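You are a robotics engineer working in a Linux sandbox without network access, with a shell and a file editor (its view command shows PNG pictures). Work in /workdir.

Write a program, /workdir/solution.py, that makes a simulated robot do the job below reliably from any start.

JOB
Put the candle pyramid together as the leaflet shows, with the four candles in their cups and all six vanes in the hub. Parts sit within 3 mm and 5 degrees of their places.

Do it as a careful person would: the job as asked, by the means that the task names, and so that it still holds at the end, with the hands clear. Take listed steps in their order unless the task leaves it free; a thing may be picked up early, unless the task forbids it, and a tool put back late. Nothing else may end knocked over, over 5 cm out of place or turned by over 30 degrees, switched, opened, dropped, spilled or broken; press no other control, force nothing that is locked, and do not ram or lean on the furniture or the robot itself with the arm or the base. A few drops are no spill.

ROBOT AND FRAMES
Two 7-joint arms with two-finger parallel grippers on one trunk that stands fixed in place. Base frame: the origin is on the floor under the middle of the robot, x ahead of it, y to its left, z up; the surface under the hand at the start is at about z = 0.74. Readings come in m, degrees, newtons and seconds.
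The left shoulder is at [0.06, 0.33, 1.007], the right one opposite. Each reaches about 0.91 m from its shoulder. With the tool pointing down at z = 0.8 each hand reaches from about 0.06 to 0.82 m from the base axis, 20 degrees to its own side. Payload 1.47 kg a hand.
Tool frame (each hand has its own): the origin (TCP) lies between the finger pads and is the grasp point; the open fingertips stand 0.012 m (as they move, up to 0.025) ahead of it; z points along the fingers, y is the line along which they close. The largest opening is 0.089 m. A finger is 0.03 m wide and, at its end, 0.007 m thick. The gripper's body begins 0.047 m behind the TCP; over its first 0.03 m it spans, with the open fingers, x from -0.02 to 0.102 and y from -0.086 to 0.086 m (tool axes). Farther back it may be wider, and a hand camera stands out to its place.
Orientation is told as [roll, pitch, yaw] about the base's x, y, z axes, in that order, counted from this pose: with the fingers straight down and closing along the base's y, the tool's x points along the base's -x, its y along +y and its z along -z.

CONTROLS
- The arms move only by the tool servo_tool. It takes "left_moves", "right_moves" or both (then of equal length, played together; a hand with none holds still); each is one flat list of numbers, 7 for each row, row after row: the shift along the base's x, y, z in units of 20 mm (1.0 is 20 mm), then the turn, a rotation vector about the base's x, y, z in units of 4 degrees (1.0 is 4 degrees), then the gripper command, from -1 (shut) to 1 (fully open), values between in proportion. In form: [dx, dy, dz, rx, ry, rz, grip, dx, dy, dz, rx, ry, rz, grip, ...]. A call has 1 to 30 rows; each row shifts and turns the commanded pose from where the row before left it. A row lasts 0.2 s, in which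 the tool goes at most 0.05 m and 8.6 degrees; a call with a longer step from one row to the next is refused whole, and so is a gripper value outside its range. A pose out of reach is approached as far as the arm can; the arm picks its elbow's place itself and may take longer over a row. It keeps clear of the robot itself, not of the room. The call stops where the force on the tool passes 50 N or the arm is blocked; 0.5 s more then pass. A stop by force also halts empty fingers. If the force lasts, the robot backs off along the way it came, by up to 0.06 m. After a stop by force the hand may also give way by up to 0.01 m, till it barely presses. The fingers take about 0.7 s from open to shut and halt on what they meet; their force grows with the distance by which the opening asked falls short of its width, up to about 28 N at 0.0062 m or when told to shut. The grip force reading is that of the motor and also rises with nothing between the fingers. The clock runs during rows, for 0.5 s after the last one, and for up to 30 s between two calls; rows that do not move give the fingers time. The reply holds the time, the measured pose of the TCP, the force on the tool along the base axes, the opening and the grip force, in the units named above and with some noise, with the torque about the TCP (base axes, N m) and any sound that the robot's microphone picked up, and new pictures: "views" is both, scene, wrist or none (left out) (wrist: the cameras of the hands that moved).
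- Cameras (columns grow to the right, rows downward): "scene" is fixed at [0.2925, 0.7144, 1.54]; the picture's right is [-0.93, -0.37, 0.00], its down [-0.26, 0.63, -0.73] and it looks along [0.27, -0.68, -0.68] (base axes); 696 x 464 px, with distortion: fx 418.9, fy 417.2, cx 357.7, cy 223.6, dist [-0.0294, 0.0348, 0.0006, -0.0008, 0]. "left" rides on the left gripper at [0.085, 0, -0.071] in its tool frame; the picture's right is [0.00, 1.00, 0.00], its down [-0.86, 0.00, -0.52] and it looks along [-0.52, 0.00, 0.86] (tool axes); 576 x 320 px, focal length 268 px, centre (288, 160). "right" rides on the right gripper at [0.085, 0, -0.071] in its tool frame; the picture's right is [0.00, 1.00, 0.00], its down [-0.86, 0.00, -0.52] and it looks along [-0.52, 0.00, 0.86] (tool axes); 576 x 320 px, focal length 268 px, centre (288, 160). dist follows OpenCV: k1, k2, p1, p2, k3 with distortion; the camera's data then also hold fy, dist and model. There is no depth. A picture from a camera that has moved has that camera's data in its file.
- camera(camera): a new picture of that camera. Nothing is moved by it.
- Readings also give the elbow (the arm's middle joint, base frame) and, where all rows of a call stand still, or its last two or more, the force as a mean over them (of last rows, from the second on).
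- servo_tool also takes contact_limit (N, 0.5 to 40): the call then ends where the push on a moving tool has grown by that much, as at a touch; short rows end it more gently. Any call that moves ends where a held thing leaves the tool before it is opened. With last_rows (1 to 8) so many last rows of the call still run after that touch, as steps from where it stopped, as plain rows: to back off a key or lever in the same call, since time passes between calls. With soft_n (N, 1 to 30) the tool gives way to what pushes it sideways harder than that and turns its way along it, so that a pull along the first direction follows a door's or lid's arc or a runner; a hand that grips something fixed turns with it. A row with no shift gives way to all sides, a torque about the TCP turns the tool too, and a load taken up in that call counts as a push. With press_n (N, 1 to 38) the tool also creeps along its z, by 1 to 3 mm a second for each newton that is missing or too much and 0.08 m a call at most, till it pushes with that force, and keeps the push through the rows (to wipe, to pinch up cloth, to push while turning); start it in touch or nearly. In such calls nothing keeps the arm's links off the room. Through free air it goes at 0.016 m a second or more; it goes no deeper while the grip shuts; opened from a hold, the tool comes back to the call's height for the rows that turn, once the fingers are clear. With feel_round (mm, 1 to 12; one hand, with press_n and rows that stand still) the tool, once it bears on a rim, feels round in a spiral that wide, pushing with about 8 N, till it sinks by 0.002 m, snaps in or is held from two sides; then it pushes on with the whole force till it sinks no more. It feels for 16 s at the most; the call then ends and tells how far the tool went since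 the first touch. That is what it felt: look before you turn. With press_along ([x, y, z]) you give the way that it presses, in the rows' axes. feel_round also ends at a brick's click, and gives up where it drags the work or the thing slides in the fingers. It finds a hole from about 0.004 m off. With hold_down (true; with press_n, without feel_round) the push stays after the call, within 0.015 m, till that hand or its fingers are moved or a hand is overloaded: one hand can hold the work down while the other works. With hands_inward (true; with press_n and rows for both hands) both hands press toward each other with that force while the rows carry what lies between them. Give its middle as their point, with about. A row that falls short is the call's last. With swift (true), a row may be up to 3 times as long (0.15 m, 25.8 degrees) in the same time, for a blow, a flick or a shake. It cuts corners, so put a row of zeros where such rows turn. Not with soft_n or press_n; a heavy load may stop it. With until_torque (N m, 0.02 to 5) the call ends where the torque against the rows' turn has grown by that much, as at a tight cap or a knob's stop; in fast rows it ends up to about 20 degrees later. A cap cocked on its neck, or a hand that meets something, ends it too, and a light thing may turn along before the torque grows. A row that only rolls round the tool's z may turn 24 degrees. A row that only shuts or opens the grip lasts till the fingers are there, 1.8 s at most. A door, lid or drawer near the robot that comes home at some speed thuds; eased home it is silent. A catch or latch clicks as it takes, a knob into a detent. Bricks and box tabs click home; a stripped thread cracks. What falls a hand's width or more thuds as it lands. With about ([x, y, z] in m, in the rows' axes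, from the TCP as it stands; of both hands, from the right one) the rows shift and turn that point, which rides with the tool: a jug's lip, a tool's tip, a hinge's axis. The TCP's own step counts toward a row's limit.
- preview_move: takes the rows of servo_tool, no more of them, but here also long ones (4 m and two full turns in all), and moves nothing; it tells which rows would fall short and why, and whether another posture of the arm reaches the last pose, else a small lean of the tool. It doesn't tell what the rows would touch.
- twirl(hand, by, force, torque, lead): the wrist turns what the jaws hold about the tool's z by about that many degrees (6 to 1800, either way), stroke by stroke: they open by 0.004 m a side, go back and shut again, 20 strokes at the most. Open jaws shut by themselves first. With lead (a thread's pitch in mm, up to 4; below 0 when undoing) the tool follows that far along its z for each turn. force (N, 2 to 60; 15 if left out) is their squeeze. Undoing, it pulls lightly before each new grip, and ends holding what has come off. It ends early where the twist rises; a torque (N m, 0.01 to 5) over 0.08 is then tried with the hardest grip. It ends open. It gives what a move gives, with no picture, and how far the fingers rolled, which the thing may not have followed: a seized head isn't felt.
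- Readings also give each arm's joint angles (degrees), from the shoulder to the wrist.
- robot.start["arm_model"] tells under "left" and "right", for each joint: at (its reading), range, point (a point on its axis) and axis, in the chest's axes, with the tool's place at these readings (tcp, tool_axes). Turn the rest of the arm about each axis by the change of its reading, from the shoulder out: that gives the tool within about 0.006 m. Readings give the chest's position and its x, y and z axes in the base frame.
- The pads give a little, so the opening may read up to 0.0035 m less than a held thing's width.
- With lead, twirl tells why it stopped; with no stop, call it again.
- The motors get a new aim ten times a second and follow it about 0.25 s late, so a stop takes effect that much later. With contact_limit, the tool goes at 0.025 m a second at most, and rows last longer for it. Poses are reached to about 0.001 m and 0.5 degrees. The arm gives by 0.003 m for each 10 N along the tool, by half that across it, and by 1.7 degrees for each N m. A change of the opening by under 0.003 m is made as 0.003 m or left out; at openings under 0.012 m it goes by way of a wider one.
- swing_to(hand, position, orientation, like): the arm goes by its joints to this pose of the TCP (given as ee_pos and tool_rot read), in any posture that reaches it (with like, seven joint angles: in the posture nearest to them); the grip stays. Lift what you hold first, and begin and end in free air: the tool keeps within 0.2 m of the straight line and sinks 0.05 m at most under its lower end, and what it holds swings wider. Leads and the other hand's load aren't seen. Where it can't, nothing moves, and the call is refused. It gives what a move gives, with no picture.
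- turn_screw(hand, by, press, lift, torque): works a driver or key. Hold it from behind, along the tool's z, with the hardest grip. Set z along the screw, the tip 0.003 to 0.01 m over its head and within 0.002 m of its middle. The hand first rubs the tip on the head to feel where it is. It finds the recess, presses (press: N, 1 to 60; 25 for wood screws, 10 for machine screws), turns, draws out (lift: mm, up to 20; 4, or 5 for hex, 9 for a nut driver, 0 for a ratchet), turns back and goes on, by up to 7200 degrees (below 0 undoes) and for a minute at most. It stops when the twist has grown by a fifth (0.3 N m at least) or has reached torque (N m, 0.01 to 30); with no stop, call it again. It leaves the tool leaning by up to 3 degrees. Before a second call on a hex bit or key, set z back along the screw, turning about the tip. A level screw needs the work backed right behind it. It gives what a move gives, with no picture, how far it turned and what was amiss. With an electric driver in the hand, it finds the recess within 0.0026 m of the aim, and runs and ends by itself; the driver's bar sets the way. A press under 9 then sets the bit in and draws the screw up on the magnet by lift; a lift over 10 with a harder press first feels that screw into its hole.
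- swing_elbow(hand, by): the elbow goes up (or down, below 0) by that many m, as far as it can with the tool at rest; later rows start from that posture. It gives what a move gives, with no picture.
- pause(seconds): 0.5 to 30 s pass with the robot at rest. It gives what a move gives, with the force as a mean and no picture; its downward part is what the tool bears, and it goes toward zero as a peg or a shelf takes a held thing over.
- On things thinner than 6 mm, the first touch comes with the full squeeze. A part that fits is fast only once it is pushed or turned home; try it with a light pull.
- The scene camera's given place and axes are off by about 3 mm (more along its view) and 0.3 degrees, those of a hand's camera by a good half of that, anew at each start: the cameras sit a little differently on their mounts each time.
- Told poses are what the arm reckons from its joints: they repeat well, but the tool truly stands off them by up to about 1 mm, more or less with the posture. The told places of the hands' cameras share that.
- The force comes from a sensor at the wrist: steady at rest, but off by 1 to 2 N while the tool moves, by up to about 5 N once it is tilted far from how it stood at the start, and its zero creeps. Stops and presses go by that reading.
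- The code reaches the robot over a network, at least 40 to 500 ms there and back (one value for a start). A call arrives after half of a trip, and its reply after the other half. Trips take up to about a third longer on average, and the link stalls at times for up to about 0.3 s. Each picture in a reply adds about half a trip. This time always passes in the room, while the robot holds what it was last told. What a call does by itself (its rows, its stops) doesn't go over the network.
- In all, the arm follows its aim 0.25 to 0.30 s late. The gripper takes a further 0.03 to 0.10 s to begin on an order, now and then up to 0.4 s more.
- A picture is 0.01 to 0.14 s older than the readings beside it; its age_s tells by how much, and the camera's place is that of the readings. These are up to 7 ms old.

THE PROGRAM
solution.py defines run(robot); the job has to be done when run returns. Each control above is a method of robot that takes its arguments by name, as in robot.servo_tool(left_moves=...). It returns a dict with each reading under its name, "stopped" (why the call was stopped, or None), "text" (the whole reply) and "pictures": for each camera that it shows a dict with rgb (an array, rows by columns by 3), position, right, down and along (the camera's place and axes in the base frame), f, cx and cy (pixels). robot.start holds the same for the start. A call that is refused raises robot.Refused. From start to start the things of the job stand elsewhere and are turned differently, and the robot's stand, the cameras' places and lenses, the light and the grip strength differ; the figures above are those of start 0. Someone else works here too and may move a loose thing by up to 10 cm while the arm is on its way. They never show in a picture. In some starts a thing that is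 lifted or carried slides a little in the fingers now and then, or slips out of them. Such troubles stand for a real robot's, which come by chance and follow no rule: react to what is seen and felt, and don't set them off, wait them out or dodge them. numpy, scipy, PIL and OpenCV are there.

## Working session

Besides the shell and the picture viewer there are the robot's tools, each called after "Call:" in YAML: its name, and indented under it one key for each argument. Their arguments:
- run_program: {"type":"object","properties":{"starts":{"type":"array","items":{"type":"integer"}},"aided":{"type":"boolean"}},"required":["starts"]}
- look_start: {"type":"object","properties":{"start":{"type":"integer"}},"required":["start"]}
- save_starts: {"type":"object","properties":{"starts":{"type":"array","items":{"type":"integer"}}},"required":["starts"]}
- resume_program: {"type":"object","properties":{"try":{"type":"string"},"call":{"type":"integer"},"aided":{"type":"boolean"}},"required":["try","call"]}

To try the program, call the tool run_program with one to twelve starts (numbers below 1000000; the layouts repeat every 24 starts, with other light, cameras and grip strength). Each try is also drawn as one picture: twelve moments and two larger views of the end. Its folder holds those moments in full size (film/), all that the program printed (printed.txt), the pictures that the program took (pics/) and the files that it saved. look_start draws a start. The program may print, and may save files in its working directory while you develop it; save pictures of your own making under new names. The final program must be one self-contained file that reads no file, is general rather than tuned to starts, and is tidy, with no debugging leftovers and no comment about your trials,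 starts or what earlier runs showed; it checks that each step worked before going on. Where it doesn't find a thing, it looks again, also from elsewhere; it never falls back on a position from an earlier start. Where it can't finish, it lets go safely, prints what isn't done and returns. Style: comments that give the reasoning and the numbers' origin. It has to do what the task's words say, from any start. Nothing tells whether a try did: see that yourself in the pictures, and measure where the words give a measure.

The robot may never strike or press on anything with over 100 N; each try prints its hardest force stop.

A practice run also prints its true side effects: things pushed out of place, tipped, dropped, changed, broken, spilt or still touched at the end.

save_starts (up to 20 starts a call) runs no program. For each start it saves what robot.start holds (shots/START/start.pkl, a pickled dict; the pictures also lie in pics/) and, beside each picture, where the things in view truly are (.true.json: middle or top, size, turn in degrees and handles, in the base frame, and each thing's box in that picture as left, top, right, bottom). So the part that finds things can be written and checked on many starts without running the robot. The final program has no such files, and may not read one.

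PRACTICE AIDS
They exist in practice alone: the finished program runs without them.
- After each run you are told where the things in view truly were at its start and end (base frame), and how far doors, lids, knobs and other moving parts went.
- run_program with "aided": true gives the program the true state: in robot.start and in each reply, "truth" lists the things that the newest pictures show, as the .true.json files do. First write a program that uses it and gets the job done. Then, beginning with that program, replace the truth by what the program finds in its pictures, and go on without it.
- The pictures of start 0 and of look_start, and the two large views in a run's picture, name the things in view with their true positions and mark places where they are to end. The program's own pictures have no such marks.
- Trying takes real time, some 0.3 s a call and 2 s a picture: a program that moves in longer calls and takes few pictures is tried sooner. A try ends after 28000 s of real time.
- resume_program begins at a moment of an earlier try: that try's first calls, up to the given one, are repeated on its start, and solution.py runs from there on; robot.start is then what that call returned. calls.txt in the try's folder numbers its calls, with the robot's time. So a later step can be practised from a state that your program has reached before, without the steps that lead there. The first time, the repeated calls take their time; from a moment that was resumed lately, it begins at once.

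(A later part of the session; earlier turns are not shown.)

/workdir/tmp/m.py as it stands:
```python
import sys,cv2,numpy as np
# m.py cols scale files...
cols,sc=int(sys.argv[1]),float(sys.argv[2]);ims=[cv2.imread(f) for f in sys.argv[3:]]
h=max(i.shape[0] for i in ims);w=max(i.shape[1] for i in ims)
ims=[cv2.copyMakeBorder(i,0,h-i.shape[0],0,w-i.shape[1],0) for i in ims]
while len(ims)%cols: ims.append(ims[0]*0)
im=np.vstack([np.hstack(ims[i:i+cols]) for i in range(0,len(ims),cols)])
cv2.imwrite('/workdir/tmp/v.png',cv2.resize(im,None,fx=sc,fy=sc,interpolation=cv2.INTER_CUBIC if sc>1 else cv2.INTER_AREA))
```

```bash
cd /workdir && sed -n 1270,1440p solution.py
```

```text
class Rig:
    """The robot, and the things it knows of."""

    def __init__(self, robot):
        self.robot = robot
        self.arms = [Arm(name, robot.start) for name in ("right", "left")]
        self.parts = []
        self.mat = None  # its near right and far left corners
        self.room_made = False
        self.failures = []  # the arm and tool pose of each try at a part or a seat that came to nothing

    def other(self, arm):
        return self.arms[1 - self.arms.index(arm)]

    def all_of(self, *kinds):
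        return [part for part in self.parts if part.kind in kinds]

    def one(self, kind):
        return self.all_of(kind)[0]

    def blockers(self, *apart_from):
        return [(part.shape, part.pose) for part in self.parts if part not in apart_from]

    def times_failed(self, arm, tools):
        """For each of an array of tool poses, how often one much like it has come to nothing."""
        return sum((np.linalg.norm(tools[..., :3, 3] - pose[:3, 3], axis=-1) < 0.015)
                   & (np.sum(tools[..., :3, :3] * pose[:3, :3], axis=-2).min(axis=-1) > np.cos(np.radians(20)))
                   for failed, pose in self.failures if failed is arm)

    # --- What a pose would cost -------------------------------------------

    def room(self, arm, tools, opening, ignore=(), loaded=False, other_tool=None):
        """The least spare room (m) of hand and arm at each pose; below zero is too close.

        With `loaded`, the part in the hand counts too. The other arm is taken
        where it stands, or at `other_tool` (a pose and an opening).
        """
        if len(tools) > 100:  # in batches, to keep the tables of distances small
            return np.concatenate([self.room(arm, half, opening, ignore, loaded, other_tool)
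                                   for half in np.array_split(tools, 2)])
        centres, radii, keep = arm.spheres(tools, opening)
        # Only the fingers go lower than the wooden holders, which are under 30 mm high.
        floor = TABLE + np.where(radii > 0.011, 0.028, 0.0)
        if loaded:
            points = carry(arm.hold, part_spheres(arm.held.kind))
            carried = np.einsum("nij,kj->nki", tools[:, :3, :3], points) + tools[:, None, :3, 3]
            centres = np.concatenate([centres, carried], axis=1)
            radii, keep = np.r_[radii, np.full(len(points), 0.004)], np.r_[keep, np.full(len(points), 0.002)]
            floor = np.r_[floor, np.full(len(points), TABLE)]
            ignore = (*ignore, arm.held)
        need = radii + keep
        spare = np.minimum((centres[..., 2] - floor - need).min(axis=1), 0.03)
        flat, within = centres.reshape(-1, 3), np.tile(need + 0.03, len(tools))
        for part in self.parts:
            if part not in ignore:
                distance = part.shape.distance(carry(inverse(part.pose), flat), within)
                spare = np.minimum(spare, (distance.reshape(len(tools), -1) - need).min(axis=1))
        other = self.other(arm)
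        other_pose, other_opening = other_tool or (other.tool, other.opening)
        theirs, their_radii, their_keep = other.spheres(other_pose[None], other_opening)
        apart = cdist(flat, theirs[0]) - (their_radii + their_keep)
        return np.minimum(spare, (apart.min(axis=1).reshape(len(tools), -1) - need).min(axis=1))

    def cost(self, arm, tools, opening, **surroundings):
        """A price for each pose: infinite where it is out of reach or too close to something.
        No grip turns out quite as planned, so the limits are a little wider once a part is held."""
        most_strain, least_room = (1.04, -1.5 * MM) if arm.held else (1.0, 0.0)
        strain = arm.posture(tools).strain
        price = np.full(len(tools), np.inf)
        fit = strain < most_strain
        if fit.any():
            spare = self.room(arm, tools[fit], opening, **surroundings)
            price[fit] = np.where(spare > least_room, 2 * strain[fit] ** 2 + 2 * np.exp(-spare / 0.005), np.inf)
        return price

    # --- Commands -----------------------------------------------------------

    def note(self, reply):
        """Take in a reply's readings. A part that has slipped out has to be found again."""
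        for arm in self.arms:
            arm.read(reply)
        for arm in self.arms:
            # The thinnest thing held, a vane's blade, keeps the fingers 2 mm apart.
            if arm.held and arm.opening < MM:
                part, arm.held = arm.held, None
                self.parts.remove(part)
                raise Trouble(f"the {part.kind} has slipped out of the {arm.name} hand")
        return reply

    def rows(self, arm, poses):
        """The moves that lead through these poses, as an argument for the robot."""
        rows = []
        for previous, pose in zip([arm.tool, *poses], poses):
            turned = Rotation.from_matrix(pose[:3, :3] @ previous[:3, :3].T).as_rotvec(degrees=True)
            rows += [*(pose[:3, 3] - previous[:3, 3]) / 0.02, *turned / 4, arm.grip_command]
        return {f"{arm.name}_moves": np.round(rows, 5).tolist()}

    def send(self, arm, poses, slack=0.006, **options):
        """Run through these poses, one row each. Returns why the robot stopped, if it did."""
        for first in range(0, len(poses), MOST_ROWS):
            batch = poses[first:first + MOST_ROWS]
            reply = self.robot.servo_tool(**self.rows(arm, batch), **options)
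            if self.note(reply)["stopped"] or gap(arm.tool, batch[-1]) > slack:
                return reply["stopped"] or "it fell short"
        return None

    def move(self, arm, poses, slack=0.006):
        stopped = self.send(arm, poses, slack)
        if stopped:
            raise Trouble(f"the {arm.name} arm didn't get where it was sent ({stopped})")

    def straight(self, arm, goal, speed=0.012, slack=0.006):
        self.move(arm, paced([arm.tool, *glide(arm.tool, goal)], speed), slack)

    def feel(self, arm, offsets, limit=4.0):
        """Creep through these offsets from where the tool is, one row each, and tell whether a touch
        stopped it. The stop comes a row late and each millimetre adds 3 N, so rows are kept short."""
        return bool(self.send(arm, [frame(offset) @ arm.tool for offset in offsets], contact_limit=limit))

    def in_reach(self, arm, way):
        """Ask the robot, which knows its joints' ends and its own body."""
        poses = way[::-((len(way) - 1) // MOST_ROWS + 1)][::-1]
        text = self.robot.preview_move(**self.rows(arm, poses))["text"]
        return "fall short" not in text

    def lift_elbow(self, arm):
        """The elbow tends to sag sideways on a long move, where it wasn't planned for."""
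        if arm.elbow[2] < arm.posture(arm.tool[None]).elbow[0, 2] - 0.015:
            reply = self.robot.swing_elbow(hand=arm.name, by=0.2)
            self.note(reply)

    def try_travel(self, arm, goal, opening=None, then=None):
        """Go to the goal if there is a free way, and the arm can go on from there to the
        pose `then`. An empty hand takes up this opening on the way.

        An arm that can't follow its rows strays from the free way, so the very rows of each call are
        previewed. A long way takes several calls; where the rest of it fails, another is looked for.
        """
        onward, ahead = [] if then is None else list(glide(goal, then, step=0.03)), []
        for _ in range(8):
            ways = itertools.chain([ahead] * bool(ahead), Router(self, arm, goal, opening or arm.opening).ways())
            choices = (paced([arm.tool, *way], 0.028 if arm.held else 0.04) for way in ways)
            rows = next((rows for rows in choices if self.in_reach(arm, rows + onward)
                         and (len(rows + onward) <= MOST_ROWS or self.in_reach(arm, rows[:MOST_ROWS]))), None)
            if rows is None:
                break
            if opening:
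                arm.grip_command = 2 * opening / FULL_OPENING - 1
            self.move(arm, rows[:MOST_ROWS])
            self.lift_elbow(arm)
            ahead = rows[MOST_ROWS:]
            if not ahead:
                return True
        self.failures += [(arm, pose) for pose in onward[-1:]]
        return False

    def park(self, arm):
        """Take the arm to its resting place; the other goes first if it stands in the way."""
        def gets_there(arm):
            return gap(arm.tool, arm.rest) < 0.02 or self.try_travel(arm, arm.rest)

        if not (gets_there(arm) or gets_there(self.other(arm)) and gets_there(arm)):
            raise Trouble(f"no free way back for the {arm.name} arm")

    def set_opening(self, arm, opening):
        arm.grip_command = float(np.clip(2 * opening / FULL_OPENING - 1, -1, 1))
        self.send(arm, [arm.tool] * 3)

    def load_on(self, arm):
```

```bash
cd /workdir && cat dev/stop.py dev/stop1.py dev/hooks.py tmp/ed.py; grep -n "set_opening(\|grip_command" solution.py; sed -n 2396,2500p solution.py; grep -n "def set_upright" -A14 src/h_work.py
```

```text
class _Done(Exception): pass
_cp=checkpoint;_run=run;_first=[]
def checkpoint(rig):
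    _cp(rig);n=sum(bool(p.seat) for p in rig.parts);_first.append(n)
    if n>_first[0]: raise _Done()
def run(robot):
    try: _run(robot)
    except _Done: pass
class _Done(Exception): pass
_cp=checkpoint;_run=run;_first=[]
def checkpoint(rig):
    _cp(rig);n=sum(bool(p.seat) for p in rig.parts);_first.append(n)
    if len(_first)>1: raise _Done()
def run(robot):
    try: _run(robot)
    except _Done: pass
import pickle as _pk, time as _time, os as _os
_LOG=None
def dbg(*a):
    global _LOG
    if _LOG is None: _LOG=open('log.txt','w')
    print(*a,file=_LOG,flush=True)
U6=np.array([1e3,1e3,1e3,57.2958,57.2958,57.2958])
def fmt(pose): return str(((as_step(pose)*U6).round(1)+0.0).tolist())
_NAME={'pyramid base':'base','turntable':'turntable','wooden fir tree':'tree','pillar':'pillar','bridge bar':'bar','candle':'candle','vane hub':'hub','vane':'vane'}
_N=[0,0]
def seen(view,reply):
    tr=reply.get('truth');view.truth=(tr['things'] if isinstance(tr,dict) else tr) or []
    _N[0]+=1;view.number=_N[0]
def fitted(rig,views,parts,fit,shown):
    _N[1]+=1
    dbg('    fit %d views'%_N[1],[v.number for v in views],'offs',[(fit.unknowns[6*k:6*k+3]*1000).round(1).tolist() for k in range(len(parts),len(parts)+len(views)-1)])
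    newest=max(views,key=lambda v:v.number)
    T=newest.truth+[t for v in views for t in v.truth]
    for k,p in enumerate(parts):
        c=[t for t in T if _NAME.get(t['name'])==p.kind and np.linalg.norm(p.middle-t['centre'])<0.03]
        t=min(c,key=lambda t:round(np.linalg.norm(p.middle-t['centre']),2),default=None)
        dbg('       %-9s sup %.2f n%4d fill %.2f'%(p.kind,shown[k].mean() if len(shown[k]) else 0,len(shown[k]),fill(views,p,rig.blockers(p))),'d',((fit.unknowns[6*k:6*k+6]*U6).round(1)+0.0).tolist(),
            'T %s tilt %.1f/%.1f'%(((p.middle-t['centre'])*1000).round(1).tolist(),tilt(p.pose),t['tilt']) if t else '')
    if len(views)<=2 and all(np.linalg.norm(v.eye-parts[0].middle)<0.4 for v in views):
        ims=[]
        for v in views:
            im=v.rgb[...,::-1].astype(np.uint8).copy()
            for p in parts:
                px=v.project(carry(p.pose,v.edges_of(p.shape,p.pose,rig.blockers(p))[0])).round().astype(int)
                im[px[:,1],px[:,0]]=(255,255,0)
            ims.append(im)
        cv2.imwrite('fit%03d.jpg'%_N[1],np.hstack(ims),[cv2.IMWRITE_JPEG_QUALITY,92])
_T=[0.0,0]
def sent(rig,arm,poses,reply):
    old=arm.tool; arm.read(reply); _T[0]=reply['time']
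    dev=(arm.elbow-arm.posture(arm.tool[None]).elbow[0])*1000
    dbg("         rows",arm.name,len(poses),"err",fmt(inverse(poses[-1])@arm.tool),"F",arm.force.round(1),"w %.1f"%(arm.opening*1000),'ELB %s'%dev.round() if np.linalg.norm(dev)>70 else '',(reply["stopped"] or "")[:75],"t %.1f"%reply["time"])
def checkpoint(rig):
    _T[1]+=1
    dbg('CHECKPOINT',_T[1],'seated',sum(bool(p.seat) for p in rig.parts),'t %.1f'%_T[0],'cpu %.0f'%_time.process_time(),'rss',__import__('resource').getrusage(0).ru_maxrss//1024)
    if not any(a.held for a in rig.arms):
        _pk.dump(dict(parts=[(p.kind,p.pose,p.seat and (rig.parts.index(p.seat.carrier),p.seat.local,p.seat.depth)) for p in rig.parts],mat=rig.mat,mounts=[a.mount for a in rig.arms],grips=[a.grip_command for a in rig.arms],tools=[a.tool for a in rig.arms],t=_T[0]),open('state%d.pkl'%_T[1],'wb'))
def sub(name, old, new, count=1):
    import glob
    path=glob.glob(f'/workdir/src/{name}*')[0] if len(name)==1 else '/workdir/'+name
    s=open(path).read()
    assert old in s, (path, old[:70])
    open(path,'w').write(s.replace(old,new,count))
1077:        self.grip_command = 1.0
1366:            rows += [*(pose[:3, 3] - previous[:3, 3]) / 0.02, *turned / 4, arm.grip_command]
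1419:                arm.grip_command = 2 * opening / FULL_OPENING - 1
1436:    def set_opening(self, arm, opening):
1437:        arm.grip_command = float(np.clip(2 * opening / FULL_OPENING - 1, -1, 1))
2010:        rig.set_opening(arm, FULL_OPENING)
2089:    rig.set_opening(arm, 0)
2093:        rig.set_opening(arm, grip.opening)
2103:    rig.set_opening(arm, opening)
# ---------------------------------------------------------------------------
# The job.
# ---------------------------------------------------------------------------

def missing(rig):
    """How many parts of each kind aren't in the pyramid yet, in the leaflet's order."""
    counts = {kind: KIT[kind] - sum(bool(part.seat) for part in rig.all_of(kind)) for kind in STEPS}
    return {kind: count for kind, count in counts.items() if count}


def put_away(rig, arm):
    lay_down(rig, arm, mat_poses(rig, arm.held, arm.grip_now))


def make_room(rig):
    """Fetch the vanes that the finished pyramid would put out of reach."""
    for vane in rig.all_of("vane"):
        if early_move(rig, vane):
            carry_out(rig, [vane], lambda parts: early_move(rig, *parts))


def next_part(rig, setbacks):
    """Take the leaflet's next step, or bring its part nearer to it."""
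    kind = next(iter(missing(rig)))
    loose = [part for part in rig.all_of(kind) if not part.seat]
    holder = next((arm for arm in rig.arms if arm.held), None)
    if not rig.all_of("base") or not loose:
        raise Trouble(f"can't find the {kind if rig.all_of('base') else 'base'}")
    if holder and holder.held.kind == kind and holder.grip.release and setbacks % 2:
        seat_part(rig, holder)
    elif holder:
        put_away(rig, holder)
    elif kind == "turntable" and not rig.room_made:
        make_room(rig)
        rig.room_made = True
    else:
        carry_out(rig, loose, Planner(rig, loose[0], free_seats(rig, kind)).plans)


def inspect(rig):
    """Look the finished pyramid over from both sides. A part that no picture shows is to be done again."""
    parts, verdicts = rig.all_of("base", *STEPS), []
    for arm in rig.arms:
        rig.park(rig.other(arm))
        for kinds in (("hub", "vane"), ("candle", "tree")):
            points = np.vstack([carry(part.pose, part.shape.surface[0][:30]) for part in rig.all_of(*kinds)])
            if watch(rig, arm, points, [rig.other(arm).tool], (0.28, 0.34)):
                views = [rig.snap(arm)]
                find_rotor(rig, views)
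                verdicts.append(refit(rig, views, parts))
    for part in parts:
        supports = [verdict[part] for verdict in verdicts if verdict[part] is not None]
        if supports and max(supports) < CLEARLY_SHOWN:
            if part.seat:
                forget(rig, part)
            raise Trouble(f"the {part.kind} isn't in its place")


def assemble(rig):
    """Work through the leaflet. After any trouble the mat is surveyed again, since things may
    have moved. Ten setbacks with no part gained mean that trying on won't help."""
    setbacks, best, surveyed = 0, sum(KIT.values()), False
    while setbacks < 10:
        try:
            if not surveyed:
                survey(rig)
                surveyed = True
            if not missing(rig):
                return inspect(rig)
            next_part(rig, setbacks)
        except (Trouble, rig.robot.Refused) as trouble:
            print(f"Setback: {trouble}.")
            setbacks, surveyed = setbacks + 1, False
        if sum(missing(rig).values()) < best:
            setbacks, best = 0, sum(missing(rig).values())


def set_down(rig, arm):
    """The last resort for a held part: lower it till it touches something, and let go."""
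    rig.feel(arm, steps_along(-UP * max(over_mat(arm.held), MM), 0.003))
    let_go(rig, arm, arm.grip.opening)


def wind_up(rig):
    """Leave both hands empty and clear of the work, and tell how the job stands."""
    for arm in rig.arms:
        for way in (put_away, set_down):
            with contextlib.suppress(Trouble, rig.robot.Refused):
                if arm.held:
                    way(rig, arm)
    for arm in rig.arms:
        with contextlib.suppress(Trouble, rig.robot.Refused):
            rig.park(arm)
    undone = ", ".join(f"{count} x {kind}" for kind, count in missing(rig).items())
    print(f"Not done; still to be put in: {undone}." if undone else "The candle pyramid is put together.")


def run(robot):
    rig = Rig(robot)
    with contextlib.suppress(Trouble, robot.Refused):  # the planned ways may still work from where the arms are
        rig.unwind()
    try:
        assemble(rig)
    finally:
        wind_up(rig)
250:    def set_upright(self):
251-        """A pillar that is let go with a lean of over half a degree may rock itself out of its socket.
252-        The pictures tell the lean to about 0.2 degrees."""
253-        for _ in range(3):
254-            stance = inverse(self.seat.pose) @ self.part.pose
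255-            if tilt(stance) < 0.2:
256-                break
257-            upright = self.seat.pose @ frame(stance[:3, 3]) @ turn("z", heading(stance))
258-            self.rig.straight(self.arm, upright @ inverse(self.arm.hold))
259-            self.measure()
260-            dbg("   upright", fmt(inverse(self.seat.pose) @ self.part.pose), "F", self.arm.force.round(1))  #D
261-
262-    def put_in(self):
263-        """Tells whether the part is in; if not, it is over the seat again."""
264-        self.measure(search=True)
```

```bash
cd /workdir && grep -n "^def refit" -A75 solution.py; grep -n "^def find_in_hand" -A30 solution.py; sed -n 2228,2257p solution.py
```

```text
1865:def refit(rig, views, parts, reach=5):
1866-    """Fit these parts together to the pictures and correct their poses. Returns for each part
1867-    how well the pictures show its edges (0 to 1), or None where it is hidden.
1868-
1869-    The first picture counts as exact; the others may be off as a whole, as the arms'
1870-    readings are. So the parts' places to each other come out better than their places in the room.
1871-    """
1872-    motions = []  # for each: a frame as it stands, where it is expected, and how far it may be from there
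1873-    for part in parts:
1874-        holder = next((arm for arm in rig.arms if arm.held is part), None)
1875-        if holder:
1876-            sigma = spread(3, 6) if holder.grip.rough else spread((2, 0.3, 2), (0.5, 1, 0.5))
1877-            motions.append((pinch(holder), pinch(holder), sigma))
1878-        elif part.seat:
1879-            if part.kind in (*ROUND, "hub"):
1880-                part.seat.local = part.seat.local @ turn("z", heading(inverse(part.seat.pose) @ part.pose))
1881-            motions.append((part.pose, part.seat.pose, PLAY[part.kind]))
1882-        elif part.kind == "base":
1883-            motions.append((part.pose, shift(*part.pose[:2, 3], TABLE) @ turn("z", heading(part.pose)), PLAY["base"]))
1884-        else:
1885-            tips = 2 if part.kind == "turntable" or (part.kind == "vane" and tilt(part.pose) > 10) else 0.3
1886-            motions.append((frame(part.middle), frame(part.middle), spread((2.5, 2.5, 0.7), (tips, tips, 2.5))))
1887-    motions += [(frame(parts[0].middle), frame(parts[0].middle), spread(0.8, 0.1))] * (len(views) - 1)
1888-    origins, pivots, sigmas = zip(*motions)
1889-    undo = [inverse(origin) for origin in origins]
1890-
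1891-    def motion(indices, unknowns):
1892-        total = np.eye(4)
1893-        for k in indices:
1894-            total = pivots[k] @ nudge(unknowns[6 * k:6 * k + 6]) @ undo[k] @ total
1895-        return total
1896-
1897-    def chain(part):
1898-        return [parts.index(link) for link in carriers(part) if link in parts]
1899-
1900-    sightings = [Sighting(view, part.shape, lambda u, links=chain(part) + [len(parts) + v - 1] * (v > 0), pose=part.pose:
1901-                          motion(links, u) @ pose, rig.blockers(part))
1902-                 for v, view in enumerate(views) for part in parts]
1903-    start = np.concatenate([as_step(inverse(pivot) @ origin) for pivot, origin in zip(pivots, origins)])
1904-    fit = fit_edges(sightings, np.concatenate(sigmas), reach, start)
1905-    for part, pose in [(part, motion(chain(part), fit.unknowns) @ part.pose) for part in rig.parts]:
1906-        part.pose = pose
1907-    for arm in rig.arms:
1908-        if arm.held:
1909-            arm.hold = inverse(arm.tool) @ arm.held.pose
1910-    shown = [fit.shown[fit.owners % len(parts) == k] for k in range(len(parts))]
1911-    return {part: edges.mean() if len(edges) > 20 else None for part, edges in zip(parts, shown)}
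1912-
1913-
1914-def best_guess(rig, views, parts, guesses, pivot, sigma):
1915-    """Of these motions of the frame `pivot`, the one that lays the most of the parts' edges on
1916-    the pictures, after a fit. The first guess, the likeliest, has a head start."""
1917-    def fit_from(guess):
1918-        return fit_edges([Sighting(view, part.shape, lambda u, part=part: pivot @ guess @ nudge(u) @ inverse(pivot) @ part.pose,
1919-                                   rig.blockers(*parts)) for view in views for part in parts], sigma, reach=7)
1920-
1921-    fits = [fit_from(guess) for guess in guesses]
1922-    index = int(np.argmax([fit.support + 0.04 * (fit is fits[0]) for fit in fits]))
1923-    return pivot @ guesses[index] @ nudge(fits[index].unknowns) @ inverse(pivot)
1924-
1925-
1926-def find_rotor(rig, views):
1927-    """The hub turns at a touch. The colour of its vanes tells roughly where to, else its slots do."""
1928-    hub, vanes = rig.one("hub"), [vane for vane in rig.all_of("vane") if vane.seat]
1929-    held = [(arm.held.shape, arm.held.pose) for arm in rig.arms if arm.held]
1930-
1931-    def colour(angle):
1932-        motion = hub.pose @ turn("z", angle) @ inverse(hub.pose)
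1933-        return sum(fill(views, Part("vane", motion @ vane.pose), held) for vane in vanes)
1934-
1935-    angles = sorted(range(4, 360, 4), key=colour)[-4:] if vanes else range(6, 60, 6)
1936-    motion = best_guess(rig, views, [hub] + vanes, [turn("z", angle) for angle in (0, *angles)], hub.pose,
1937-                        spread(1.5, (0.5, 0.5, 4)))
1938-    displace(rig, hub, hub.pose @ turn("z", heading(inverse(hub.pose) @ motion @ hub.pose)))
1939-
1940-
1941:def find_in_hand(rig, arm, views):
1942-    """Search for a held part that has slid down or swung round between the pads."""
1943-    down = inverse(arm.tool)[:3, :3] @ -UP * (1, 0, 1)
1944-    # From one guess to the next its far end moves by 5 mm, which a fit can bridge.
1945-    length = np.linalg.norm(carry(arm.held.pose, arm.held.shape.corners) - pinch(arm)[:3, 3], axis=1).max()
1946-    guesses = [frame(down * slide) @ turn("y", swing * sign) for slide in (0, 0.007, 0.014)
1947-               for swing in np.arange(0, 36, np.degrees(0.005 / length)) for sign in (1, -1)[:1 + (swing > 0)]]
1948-    motion = best_guess(rig, views, [arm.held], guesses, pinch(arm), spread((3, 0.5, 3), (1, 4, 1)))
1949-    arm.held.pose = motion @ arm.held.pose
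1950-    arm.hold = inverse(arm.tool) @ arm.held.pose
1951-
1952-
1953-def borne_out(rig, views, part, support):
1954-    """Whether a part's edges and colour are where they should be. What is hidden is taken on trust."""
1955-    return support is None or (support > CLEARLY_SHOWN and fill(views, part, rig.blockers(part)) > 0.45)
1956-
1957-
1958-def clearly_gone(rig, views, part, support):
1959-    return support is not None and support < 0.3 and fill(views, part, rig.blockers(part)) < 0.4
1960-
1961-
1962-def settle(part):
1963-    """One picture tells distance poorly, but a loose part lies on the mat or stands square in the rack."""
1964-    racked = shift(*part.pose[:2, 3], TABLE) @ turn("z", heading(part.pose)) @ RACKED
1965-    if tilt(part.pose) > 10 and abs(over_mat(part)) < 0.0035:
1966-        part.pose = shift(z=-over_mat(part)) @ part.pose
1967-    elif part.kind == "vane" and tilt(part.pose) < 10 and gap(part.pose, racked) < 0.005:
1968-        part.pose = racked
1969-
1970-
1971-def viewpoints(rig, arm, points, other_tools, distances=(0.18, 0.23, 0.3)):
    ends = arm.hold @ symmetries(part.kind)[::len(spins(part.kind))]
    arm.hold = max(ends, key=lambda hold: np.linalg.norm(hold[:3, 3]))
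    part.pose = arm.tool @ arm.hold
    prices = seat_costs(rig, arm, part, seats, [arm.grip_now])[0]
    for s, t in ranked(prices)[:6]:
        seat = replace(seats[s], local=seats[s].local @ spins(part.kind)[t])
        hovering = way_in(rig, part, seat, seat.depth + HOVER)
        if rig.try_travel(arm, hovering @ inverse(arm.hold), then=seat.pose @ inverse(arm.hold)):
            return seat
    raise Trouble(f"found no way to a seat for the {part.kind}")


class Seating:
    """Putting the held part into a seat, while the other hand watches from the side."""
    # Beside the seat's carriers, these seated parts show where it is, or must be there for it.
    LANDMARKS = {"bar": ("turntable", "pillar"), "vane": ("vane",)}

    def __init__(self, rig, arm):
        self.rig, self.arm, self.part, watcher = rig, arm, arm.held, rig.other(arm)
        rig.park(watcher)
        self.seat = seat = go_to_seat(rig, arm)
        self.entry = arm.tool
        self.marks = carriers(seat.carrier) + [part for part in rig.all_of(*self.LANDMARKS.get(self.part.kind, ())) if part.seat]
        edges = np.vstack([carry(part.pose, np.vstack([part.shape.points, part.shape.surface[0][:200]]))
                           for part in [self.part] + self.marks])
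        round_mouth = edges[np.argsort(np.linalg.norm(edges - carry(seat.pose, (0, 0, seat.depth + 0.01)), axis=1))[:240:2]]
        home = self.tool_at(0)
        stations = [arm.tool, *glide(arm.tool, home, step=0.02), *glide(home, backed_off(home), step=0.025)]
        self.eyes = [arm] + [watcher] * watch(rig, watcher, round_mouth, stations)
```

```bash
cd /workdir && cat > dev/r2.py <<'E'
import numpy as np, time, cv2
def tr(r):
    t=r.get('truth'); t=(t['things'] if isinstance(t,dict) else t) or []
    b=[x for x in t if x['name']=='pyramid base'][0]
    p=min([x for x in t if x['name']=='pillar'],key=lambda x:np.linalg.norm(np.array(x['centre'])-b['centre']))
    return b,p
def run(robot):
    r=robot.start
    G=lambda w: round(2*w/0.0888-1,5)
    rnd=np.random.default_rng(1)
    def row(d=(0,0,0),rv=(0,0,0),grip=-1): return [*(np.array(d)/0.02),*(np.array(rv)/4),grip]
    def mv(rows,**k): return robot.servo_tool(right_moves=rows,**k)
    off=np.array(r['right_ee_pos'])-tr(r)[1]['centre']; z=r['right_ee_pos'][2]
    rv=np.zeros(3)
    for k in range(22):
        b0,p0=tr(r)
        r=mv(row(grip=G(0.036))*3)
        reps=[robot.camera(camera='right') for _ in range(3)]
        g=[cv2.GaussianBlur(np.asarray(x['pictures']['right']['rgb'],np.float32),(0,0),1.5) for x in reps]
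        n=[int((np.abs(a-b).max(axis=2)>20).sum()) for a,b in zip(g,g[1:])]
        b,p=tr(reps[-1])
        print(k,np.round(np.linalg.norm(rv),1),n,'moved',round(1000*np.linalg.norm(np.subtract(b['centre'],b0['centre']))),[(tr(x)[1]['tilt'],tr(x)[1]['yaw']) for x in reps])
        if p['centre'][2]<0.83: print('out');break
        if max(n)>30:
            r=mv(row()*3)
            r=mv(row((0,0,0),-rv)+row(),about=[0,0,-0.135]); rv=np.zeros(3)
            continue
        r=mv(row((0,0,0),-rv,grip=G(0.03))+row(grip=G(0.03)),about=[0,0,-0.135])
        goal=np.r_[(tr(r)[1]['centre']+off)[:2],z-0.001]
        r=mv(row(goal-r['right_ee_pos'],grip=G(0.03))+row(grip=G(0.03))+row()*2)
        a=rnd.uniform(0,6.28); rv=np.array([np.cos(a),np.sin(a),0])*1.2
        r=mv(row((0,0,0.001),rv)+row()*2,about=[0,0,-0.135])
E
cp dev/r2.py solution.py
```

```text
(no output)
```

Call:
resume_program:
  try: "048_start7004"
  call: 162
  aided: true

```text
start 7004: the program ran to its end; ended at 410 s after 137 calls; force stops 0; side effects: pyramid pillar1 is still touched; picture: runs/052_start7004/film.png
truly, at the start (base frame, m): pyramid base middle [0.594, -0.01, 0.764], turned -92.0 degrees; turntable middle [0.699, -0.223, 0.854], turned -90.0 degrees; wooden fir tree middle [0.491, -0.171, 0.777], turned -179.0 degrees; pillar middle [0.772, -0.336, 0.825], turned -103.0 degrees; pillar middle [0.761, -0.385, 0.825], turned -103.0 degrees; bridge bar middle [0.363, -0.026, 0.747], turned 114.0 degrees; candle middle [0.522, -0.302, 0.781], turned -119.0 degrees; candle middle [0.562, -0.325, 0.781], turned -119.0 degrees; candle middle [0.5, -0.343, 0.781], turned -119.0 degrees; candle middle [0.54, -0.365, 0.781], turned -119.0 degrees; vane hub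 middle [0.58, 0.175, 0.765], turned 173.0 degrees; vane middle [0.723, 0.425, 0.763], turned 0.0 degrees; vane middle [0.57, 0.372, 0.753], turned -65.0 degrees; vane middle [0.723, 0.321, 0.763], turned 0.0 degrees; vane middle [0.64, 0.54, 0.753], turned 4.0 degrees; vane middle [0.416, 0.302, 0.753], turned 33.0 degrees
truly, at the end (base frame, m): pyramid base middle [0.594, -0.01, 0.764], turned -92.0 degrees; turntable middle [0.594, -0.01, 0.872], turned -67.0 degrees; wooden fir tree middle [0.594, -0.01, 0.855], turned -160.0 degrees; pillar middle [0.772, -0.336, 0.825], turned -103.0 degrees; pillar middle [0.591, -0.088, 0.845], turned -74.0 degrees; candle middle [0.522, -0.302, 0.781], turned -119.0 degrees; candle middle [0.562, -0.325, 0.781], turned -119.0 degrees; candle middle [0.5, -0.343, 0.781], turned -119.0 degrees; candle middle [0.54, -0.365, 0.781], turned -119.0 degrees; vane hub middle [0.58, 0.175, 0.765], turned 173.0 degrees; vane middle [0.723, 0.425, 0.763], turned 0.0 degrees; vane middle [0.57, 0.372, 0.753], turned -65.0 degrees; vane middle [0.723, 0.321, 0.763], turned 0.0 degrees; vane middle [0.64, 0.54, 0.753], turned 4.0 degrees; vane middle [0.416, 0.302, 0.753], turned 33.0 degrees; vane middle [0.321, 0.4, 0.748], turned 0.0 degrees
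0 0.0 [2, 643] moved 0 [(0, -78.0), (0, -78.0), (0, -78.0)]
1 0.0 [0, 75855] moved 0 [(0, -78.0), (0, -78.0), (0, -78.0)]
2 0.0 [0, 0] moved 0 [(0, -78.0), (0, -78.0), (0, -78.0)]
3 1.2 [46, 31502] moved 0 [(0, -77.0), (0, -77.0), (0, -77.0)]
4 0.0 [121, 52] moved 0 [(0, -77.0), (0, -77.0), (0, -77.0)]
5 0.0 [0, 0] moved 0 [(0, -77.0), (0, -77.0), (0, -77.0)]
6 1.2 [0, 0] moved 0 [(0, -76.0), (0, -76.0), (0, -76.0)]
7 1.2 [286, 602] moved 0 [(0, -76.0), (0, -76.0), (0, -76.0)]
8 0.0 [0, 0] moved 0 [(0, -76.0), (0, -76.0), (0, -76.0)]
9 1.2 [16, 24599] moved 0 [(0, -75.0), (0, -75.0), (0, -75.0)]
10 0.0 [0, 88047] moved 0 [(0, -75.0), (0, -75.0), (0, -75.0)]
11 0.0 [0, 11858] moved 0 [(0, -74.0), (0, -74.0), (0, -74.0)]
12 0.0 [700, 17] moved 0 [(0, -74.0), (0, -74.0), (0, -74.0)]
13 0.0 [51, 393] moved 0 [(0, -74.0), (0, -74.0), (0, -74.0)]
14 0.0 [981, 363] moved 0 [(0, -74.0), (0, -74.0), (0, -74.0)]
15 0.0 [225, 35208] moved 0 [(0, -74.0), (0, -74.0), (0, -74.0)]
16 0.0 [42339, 0] moved 0 [(0, -74.0), (0, -74.0), (0, -74.0)]
17 0.0 [382, 759] moved 0 [(0, -74.0), (0, -74.0), (0, -74.0)]
18 0.0 [0, 0] moved 0 [(0, -74.0), (0, -74.0), (0, -74.0)]
19 1.2 [750, 27560] moved 0 [(0, -74.0), (0, -74.0), (0, -74.0)]
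20 0.0 [55479, 0] moved 0 [(0, -74.0), (0, -74.0), (0, -74.0)]
21 0.0 [0, 6713] moved 0 [(0, -74.0), (0, -74.0), (0, -74.0)]
```

```bash
cd /workdir && cat > tmp/dif.py <<'E'
import sys,glob,cv2,numpy as np,re
fs=sorted(glob.glob(sys.argv[1]+'/pics/*_right.png'),key=lambda f:int(re.findall(r'(\d+)_right',f)[0]))
print(len(fs),fs[:3])
fs=fs[-3*int(sys.argv[2]):]
out=[]
for k in range(0,len(fs),3):
    ims=[cv2.imread(f).astype(np.float32) for f in fs[k:k+3]]
    g=[cv2.GaussianBlur(i,(0,0),2) for i in ims]
    m=[x.mean(axis=(0,1)) for x in g]
    g=[x/mm for x,mm in zip(g,m)]
    d=[np.abs(a-b).max(axis=2) for a,b in zip(g,g[1:])]
    print(k//3,[round(float(x.mean())) for x in m],[(round(float(x.max()),2),int((x>0.25).sum())) for x in d])
    if k//3 in (1,14): out.append(np.hstack([ims[1],ims[2],np.repeat(d[1][...,None]*600,3,2)]))
cv2.imwrite('tmp/v.png',cv2.resize(np.vstack(out).clip(0,255).astype(np.uint8),None,fx=.7,fy=.7))
E
python3 tmp/dif.py runs/052_start7004 22
```

```text
66 ['runs/052_start7004/pics/196_right.png', 'runs/052_start7004/pics/197_right.png', 'runs/052_start7004/pics/198_right.png']
0 [108, 117, 110] [(0.16, 0), (0.28, 34)]
1 [111, 105, 121] [(0.06, 0), (0.27, 66)]
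2 [110, 115, 115] [(0.12, 0), (0.08, 0)]
3 [114, 106, 119] [(0.12, 0), (0.23, 0)]
4 [107, 115, 114] [(0.16, 0), (0.19, 0)]
5 [107, 112, 106] [(0.08, 0), (0.08, 0)]
6 [108, 106, 108] [(0.08, 0), (0.09, 0)]
7 [115, 118, 117] [(0.27, 14), (0.38, 214)]
8 [111, 107, 104] [(0.08, 0), (0.06, 0)]
9 [107, 105, 117] [(0.19, 0), (0.25, 0)]
10 [103, 98, 116] [(0.09, 0), (0.17, 0)]
11 [111, 105, 117] [(0.07, 0), (0.18, 0)]
12 [117, 110, 117] [(0.36, 117), (0.15, 0)]
13 [108, 116, 114] [(0.16, 0), (0.33, 79)]
14 [111, 104, 108] [(0.57, 537), (0.39, 109)]
15 [113, 103, 117] [(0.1, 0), (0.2, 0)]
16 [116, 102, 103] [(0.19, 0), (0.14, 0)]
17 [118, 112, 115] [(0.25, 0), (0.48, 292)]
18 [112, 110, 112] [(0.11, 0), (0.08, 0)]
19 [115, 106, 119] [(0.2, 0), (0.29, 49)]
20 [98, 114, 110] [(0.24, 0), (0.09, 0)]
21 [119, 120, 109] [(0.09, 0), (0.23, 0)]
```

View /workdir/tmp/v.png

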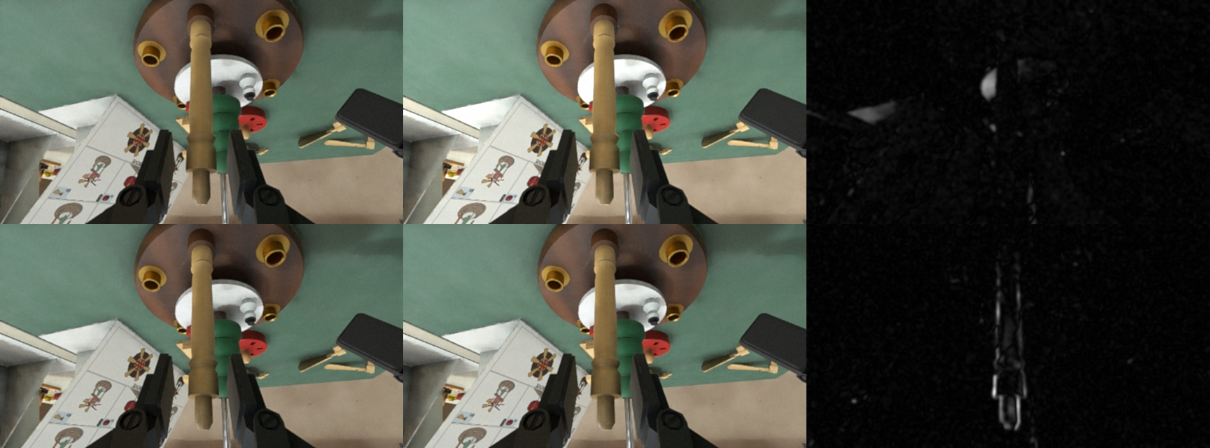

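```bash
cd /workdir && cat > dev/r3.py <<'E'
import numpy as np, time, cv2
def tr(r):
    t=r.get('truth'); t=(t['things'] if isinstance(t,dict) else t) or []
    b=[x for x in t if x['name']=='pyramid base'][0]
    p=min([x for x in t if x['name']=='pillar'],key=lambda x:np.linalg.norm(np.array(x['centre'])-b['centre']))
    return b,p
def run(robot):
    G=lambda w: round(2*w/0.0888-1,5)
    def row(d=(0,0,0),rv=(0,0,0),grip=-1): return [*(np.array(d)/0.02),*(np.array(rv)/4),grip]
    def mv(rows,**k): return robot.servo_tool(right_moves=rows,**k)
    def show(tag,r):
        b,p=tr(r); print(tag,b['centre'],b['tilt'],p['centre'],p['tilt'],r.get('right_wrist_force'),r.get('right_gripper_width'), [l for l in r['text'].split('\n') if 'sound' in l or 'hear' in l])
    for _ in range(6): show('pic',robot.camera(camera='right'))
    show('shut',mv(row()*3))
    for _ in range(3): show('pic',robot.camera(camera='right'))
    show('open',mv(row(grip=G(0.036))*3))
    for _ in range(3): show('pic',robot.camera(camera='right'))
E
cp dev/r3.py solution.py
```

```text
(no output)
```

Call:
resume_program:
  try: "048_start7004"
  call: 163
  aided: true

```text
start 7004: the program ran to its end; ended at 294 s after 14 calls; force stops 0; side effects: none; picture: runs/053_start7004/film.png
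truly, at the start (base frame, m): pyramid base middle [0.594, -0.01, 0.764], turned -92.0 degrees; turntable middle [0.699, -0.223, 0.854], turned -90.0 degrees; wooden fir tree middle [0.491, -0.171, 0.777], turned -179.0 degrees; pillar middle [0.772, -0.336, 0.825], turned -103.0 degrees; pillar middle [0.761, -0.385, 0.825], turned -103.0 degrees; bridge bar middle [0.363, -0.026, 0.747], turned 114.0 degrees; candle middle [0.522, -0.302, 0.781], turned -119.0 degrees; candle middle [0.562, -0.325, 0.781], turned -119.0 degrees; candle middle [0.5, -0.343, 0.781], turned -119.0 degrees; candle middle [0.54, -0.365, 0.781], turned -119.0 degrees; vane hub middle [0.58, 0.175, 0.765], turned 173.0 degrees; vane middle [0.723, 0.425, 0.763], turned 0.0 degrees; vane middle [0.57, 0.372, 0.753], turned -65.0 degrees; vane middle [0.723, 0.321, 0.763], turned 0.0 degrees; vane middle [0.64, 0.54, 0.753], turned 4.0 degrees; vane middle [0.416, 0.302, 0.753], turned 33.0 degrees
truly, at the end (base frame, m): pyramid base middle [0.594, -0.017, 0.764], turned -93.0 degrees; turntable middle [0.594, -0.017, 0.872], turned -71.0 degrees; wooden fir tree middle [0.595, -0.017, 0.855], turned -167.0 degrees; pillar middle [0.772, -0.336, 0.825], turned -103.0 degrees; pillar middle [0.589, -0.094, 0.845], turned -77.0 degrees; candle middle [0.522, -0.302, 0.781], turned -119.0 degrees; candle middle [0.562, -0.325, 0.781], turned -119.0 degrees; candle middle [0.5, -0.343, 0.781], turned -119.0 degrees; candle middle [0.54, -0.365, 0.781], turned -119.0 degrees; vane hub middle [0.58, 0.175, 0.765], turned 173.0 degrees; vane middle [0.723, 0.425, 0.763], turned 0.0 degrees; vane middle [0.57, 0.372, 0.753], turned -65.0 degrees; vane middle [0.723, 0.321, 0.763], turned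 0.0 degrees; vane middle [0.64, 0.54, 0.753], turned 4.0 degrees; vane middle [0.416, 0.302, 0.753], turned 33.0 degrees; vane middle [0.321, 0.4, 0.748], turned 0.0 degrees
pic [0.594, -0.016, 0.764] 0 [0.594, -0.096, 0.847] 4 None None []
pic [0.594, -0.017, 0.764] 0 [0.592, -0.098, 0.845] 3 None None []
pic [0.594, -0.017, 0.764] 0 [0.591, -0.095, 0.845] 1 None None []
pic [0.594, -0.017, 0.764] 0 [0.588, -0.096, 0.845] 1 None None []
pic [0.594, -0.017, 0.764] 0 [0.588, -0.094, 0.845] 1 None None []
pic [0.594, -0.017, 0.764] 0 [0.589, -0.093, 0.845] 1 None None []
shut [0.594, -0.017, 0.764] 0 [0.589, -0.094, 0.845] 0 [0.1, 0.0, 0.0] 0.0177 []
pic [0.594, -0.017, 0.764] 0 [0.589, -0.094, 0.845] 0 None None []
pic [0.594, -0.017, 0.764] 0 [0.589, -0.094, 0.845] 0 None None []
pic [0.594, -0.017, 0.764] 0 [0.589, -0.094, 0.845] 0 None None []
open [0.594, -0.017, 0.764] 0 [0.589, -0.094, 0.845] 0 [-0.2, -0.2, 0.2] 0.0364 []
pic [0.594, -0.017, 0.764] 0 [0.589, -0.094, 0.845] 0 None None []
pic [0.594, -0.017, 0.764] 0 [0.589, -0.094, 0.845] 0 None None []
pic [0.594, -0.017, 0.764] 0 [0.589, -0.094, 0.845] 0 None None []
```

```bash
cd /workdir && cp tmp/final_048.py solution.py; python3 tmp/m.py 4 0.55 $(ls runs/053_start7004/pics/*.png | sort -V)
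```

```text
(no output)
```

View /workdir/tmp/v.png

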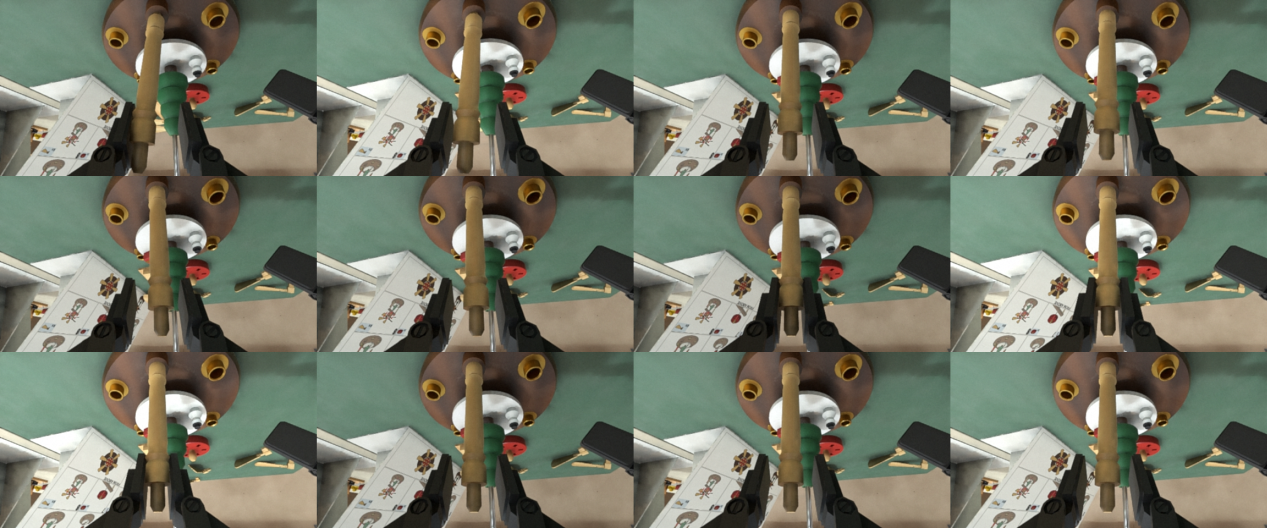

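```bash
cd /workdir && cat > tmp/dif.py <<'E'
import sys,glob,cv2,numpy as np,re
def load(run):
    fs=sorted(glob.glob(run+'/pics/*_right.png'),key=lambda f:int(re.findall(r'(\d+)_right',f)[0]))
    return [cv2.getRectSubPix(cv2.GaussianBlur(cv2.imread(f),(0,0),2),(60,60),(288,255)).ravel() for f in fs]
p=load('runs/052_start7004'); print([round(np.corrcoef(p[k:k+3]).min(),3) for k in range(0,len(p),3)])
p=load('runs/053_start7004'); print([round(np.corrcoef(p[k:k+3]).min(),3) for k in (0,1,2,3,6,9)])
E
python3 tmp/dif.py | sed 's/np.float64//g'; grep -n "PILLAR_LENGTH\b.*=\|PILLAR_TENON.*=" solution.py | head -3; grep -n "^PLAY" -A10 solution.py; grep -n "^def pinch" -A6 solution.py; sed -n 2080,2100p solution.py; grep -n "def snap" -A6 src/e_motion.py; grep -n '"pillar"' solution.py
```

```text
[(0.985), (1.0), (1.0), (0.998), (0.991), (1.0), (0.999), (0.978), (0.999), (0.993), (0.999), (1.0), (0.982), (0.986), (0.952), (1.0), (1.0), (0.971), (1.0), (0.974), (0.994), (1.0)]
[(-0.012), (0.347), (0.53), (0.535), (1.0), (1.0)]
258:PILLAR_LENGTH, PILLAR_TENON = 159, 16
2289:        likely = [self.seat.depth - MM, 0.0] + [(PILLAR_TENON - 2) * MM] * (self.part.kind == "bar")
1831:PLAY = {"turntable": spread((0.3, 0.3, 0.7), (1, 1, 0)), "tree": spread((0.5, 0.5, 2), (1, 1, 0)),
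1832-        "pillar": spread((0.3, 0.3, 1), (0.4, 0.4, 0)), "bar": spread((0.7, 0.7, 1), (0.15, 0.15, 0.3)),
1833-        "candle": spread((1, 1, 2), (2, 2, 0)), "hub": spread((0.6, 0.6, 2), (1, 1, 5)),
1834-        "vane": spread((0.4, 0.4, 2), (2, 2, 1.5)), "base": spread((2, 2, 0.8), (0.1, 0.1, 1.5))}
1835-
1836-
1837-def looking(target, distance, azimuth, lean):
1838-    """The tool's pose when its camera looks at the target, leaning from straight down towards the azimuth."""
1839-    return frame(target) @ turn("z", azimuth) @ turn("y", -lean) @ LOOK_DOWN @ shift(z=-distance) @ inverse(CAMERA)
1840-
1841-
1860:def pinch(arm):
1861-    """The spot where the pads hold a part. It can slide between them and turn about their normal."""
1862-    return arm.tool @ shift(z=fingertip(arm.opening) - 0.012)
1863-
1864-
1865-def refit(rig, views, parts, reach=5):
1866-    """Fit these parts together to the pictures and correct their poses. Returns for each part


def close_on(rig, arm, part, grip):
    """Go in along the fingers and close them. The part is then counted as held."""
    tool = part.pose @ grip.tool
    rig.straight(arm, backed_off(tool, 0.035))
    if rig.feel(arm, steps_along((tool - arm.tool)[:3, 3], 0.003)) and gap(arm.tool, tool) > 0.003:
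        rig.straight(arm, backed_off(tool))
        raise Trouble(f"the {arm.name} hand met something on its way to the {part.kind}")
    rig.set_opening(arm, 0)
    # The reading may be up to 3.5 mm under the true width.
    spare = 0.012 if grip.rough else 0.0015
    if not max(grip.width - 0.003 - spare, MM) < arm.opening < grip.width + spare:
        rig.set_opening(arm, grip.opening)
        rig.straight(arm, backed_off(tool))
        raise Trouble(f"the {arm.name} hand didn't get hold of the {part.kind}")
    arm.held, arm.grip, arm.hold = part, grip, inverse(arm.tool) @ part.pose
    if not grip.rough:  # the pads have moved it into the middle between them
        arm.hold = shift(y=-(arm.hold @ grip.tool)[1, 3]) @ arm.hold


419:    def snap(self, arm):
420-        reply = self.robot.camera(camera=arm.name)
421-        view = View(reply["pictures"][arm.name], arm, self.other(arm))
422-        seen(view, reply)  #D
423-        return view
356:          "pillar": pillar_shape(), "bar": bar_shape(), "candle": candle_shape(), "hub": hub_shape(),
687:        "pillar": [lying(0, 90, 9)],
691:STANDING = {"turntable": [lying(0, 0, 6), FLAT], "pillar": [FLAT], "candle": [lying(0, 0, 6)],
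694:HOLDERS = {"rack": "vane", "pillar block": "pillar", "candle block": "candle", "rest": "turntable"}
698:ROUND = ("turntable", "tree", "pillar", "candle")  # these look the same when turned about their axis
1005:KIT = {"base": 1, "hub": 1, "turntable": 1, "tree": 1, "bar": 1, "candle": 4, "vane": 6, "pillar": 2}
1041:    hunt(("vane", "pillar"), 1.0)
1472:    "pillar": ("base", [frame(np.r_[at, SOCKET_TOP - PILLAR_TENON] * MM) for at in SOCKETS], PILLAR_TENON),
1501:    return np.concatenate([spins(kind), flipped]) if kind in ("pillar", "bar") else spins(kind)
1571:             "pillar": round_grips(116, 18, 9), "candle": round_grips(38, 14, 7), "hub": round_grips(26, 19.6, 14),
1832:        "pillar": spread((0.3, 0.3, 1), (0.4, 0.4, 0)), "bar": spread((0.7, 0.7, 1), (0.15, 0.15, 0.3)),
2243:    LANDMARKS = {"bar": ("turntable", "pillar"), "vane": ("vane",)}
2332:                if self.part.kind == "pillar":
```

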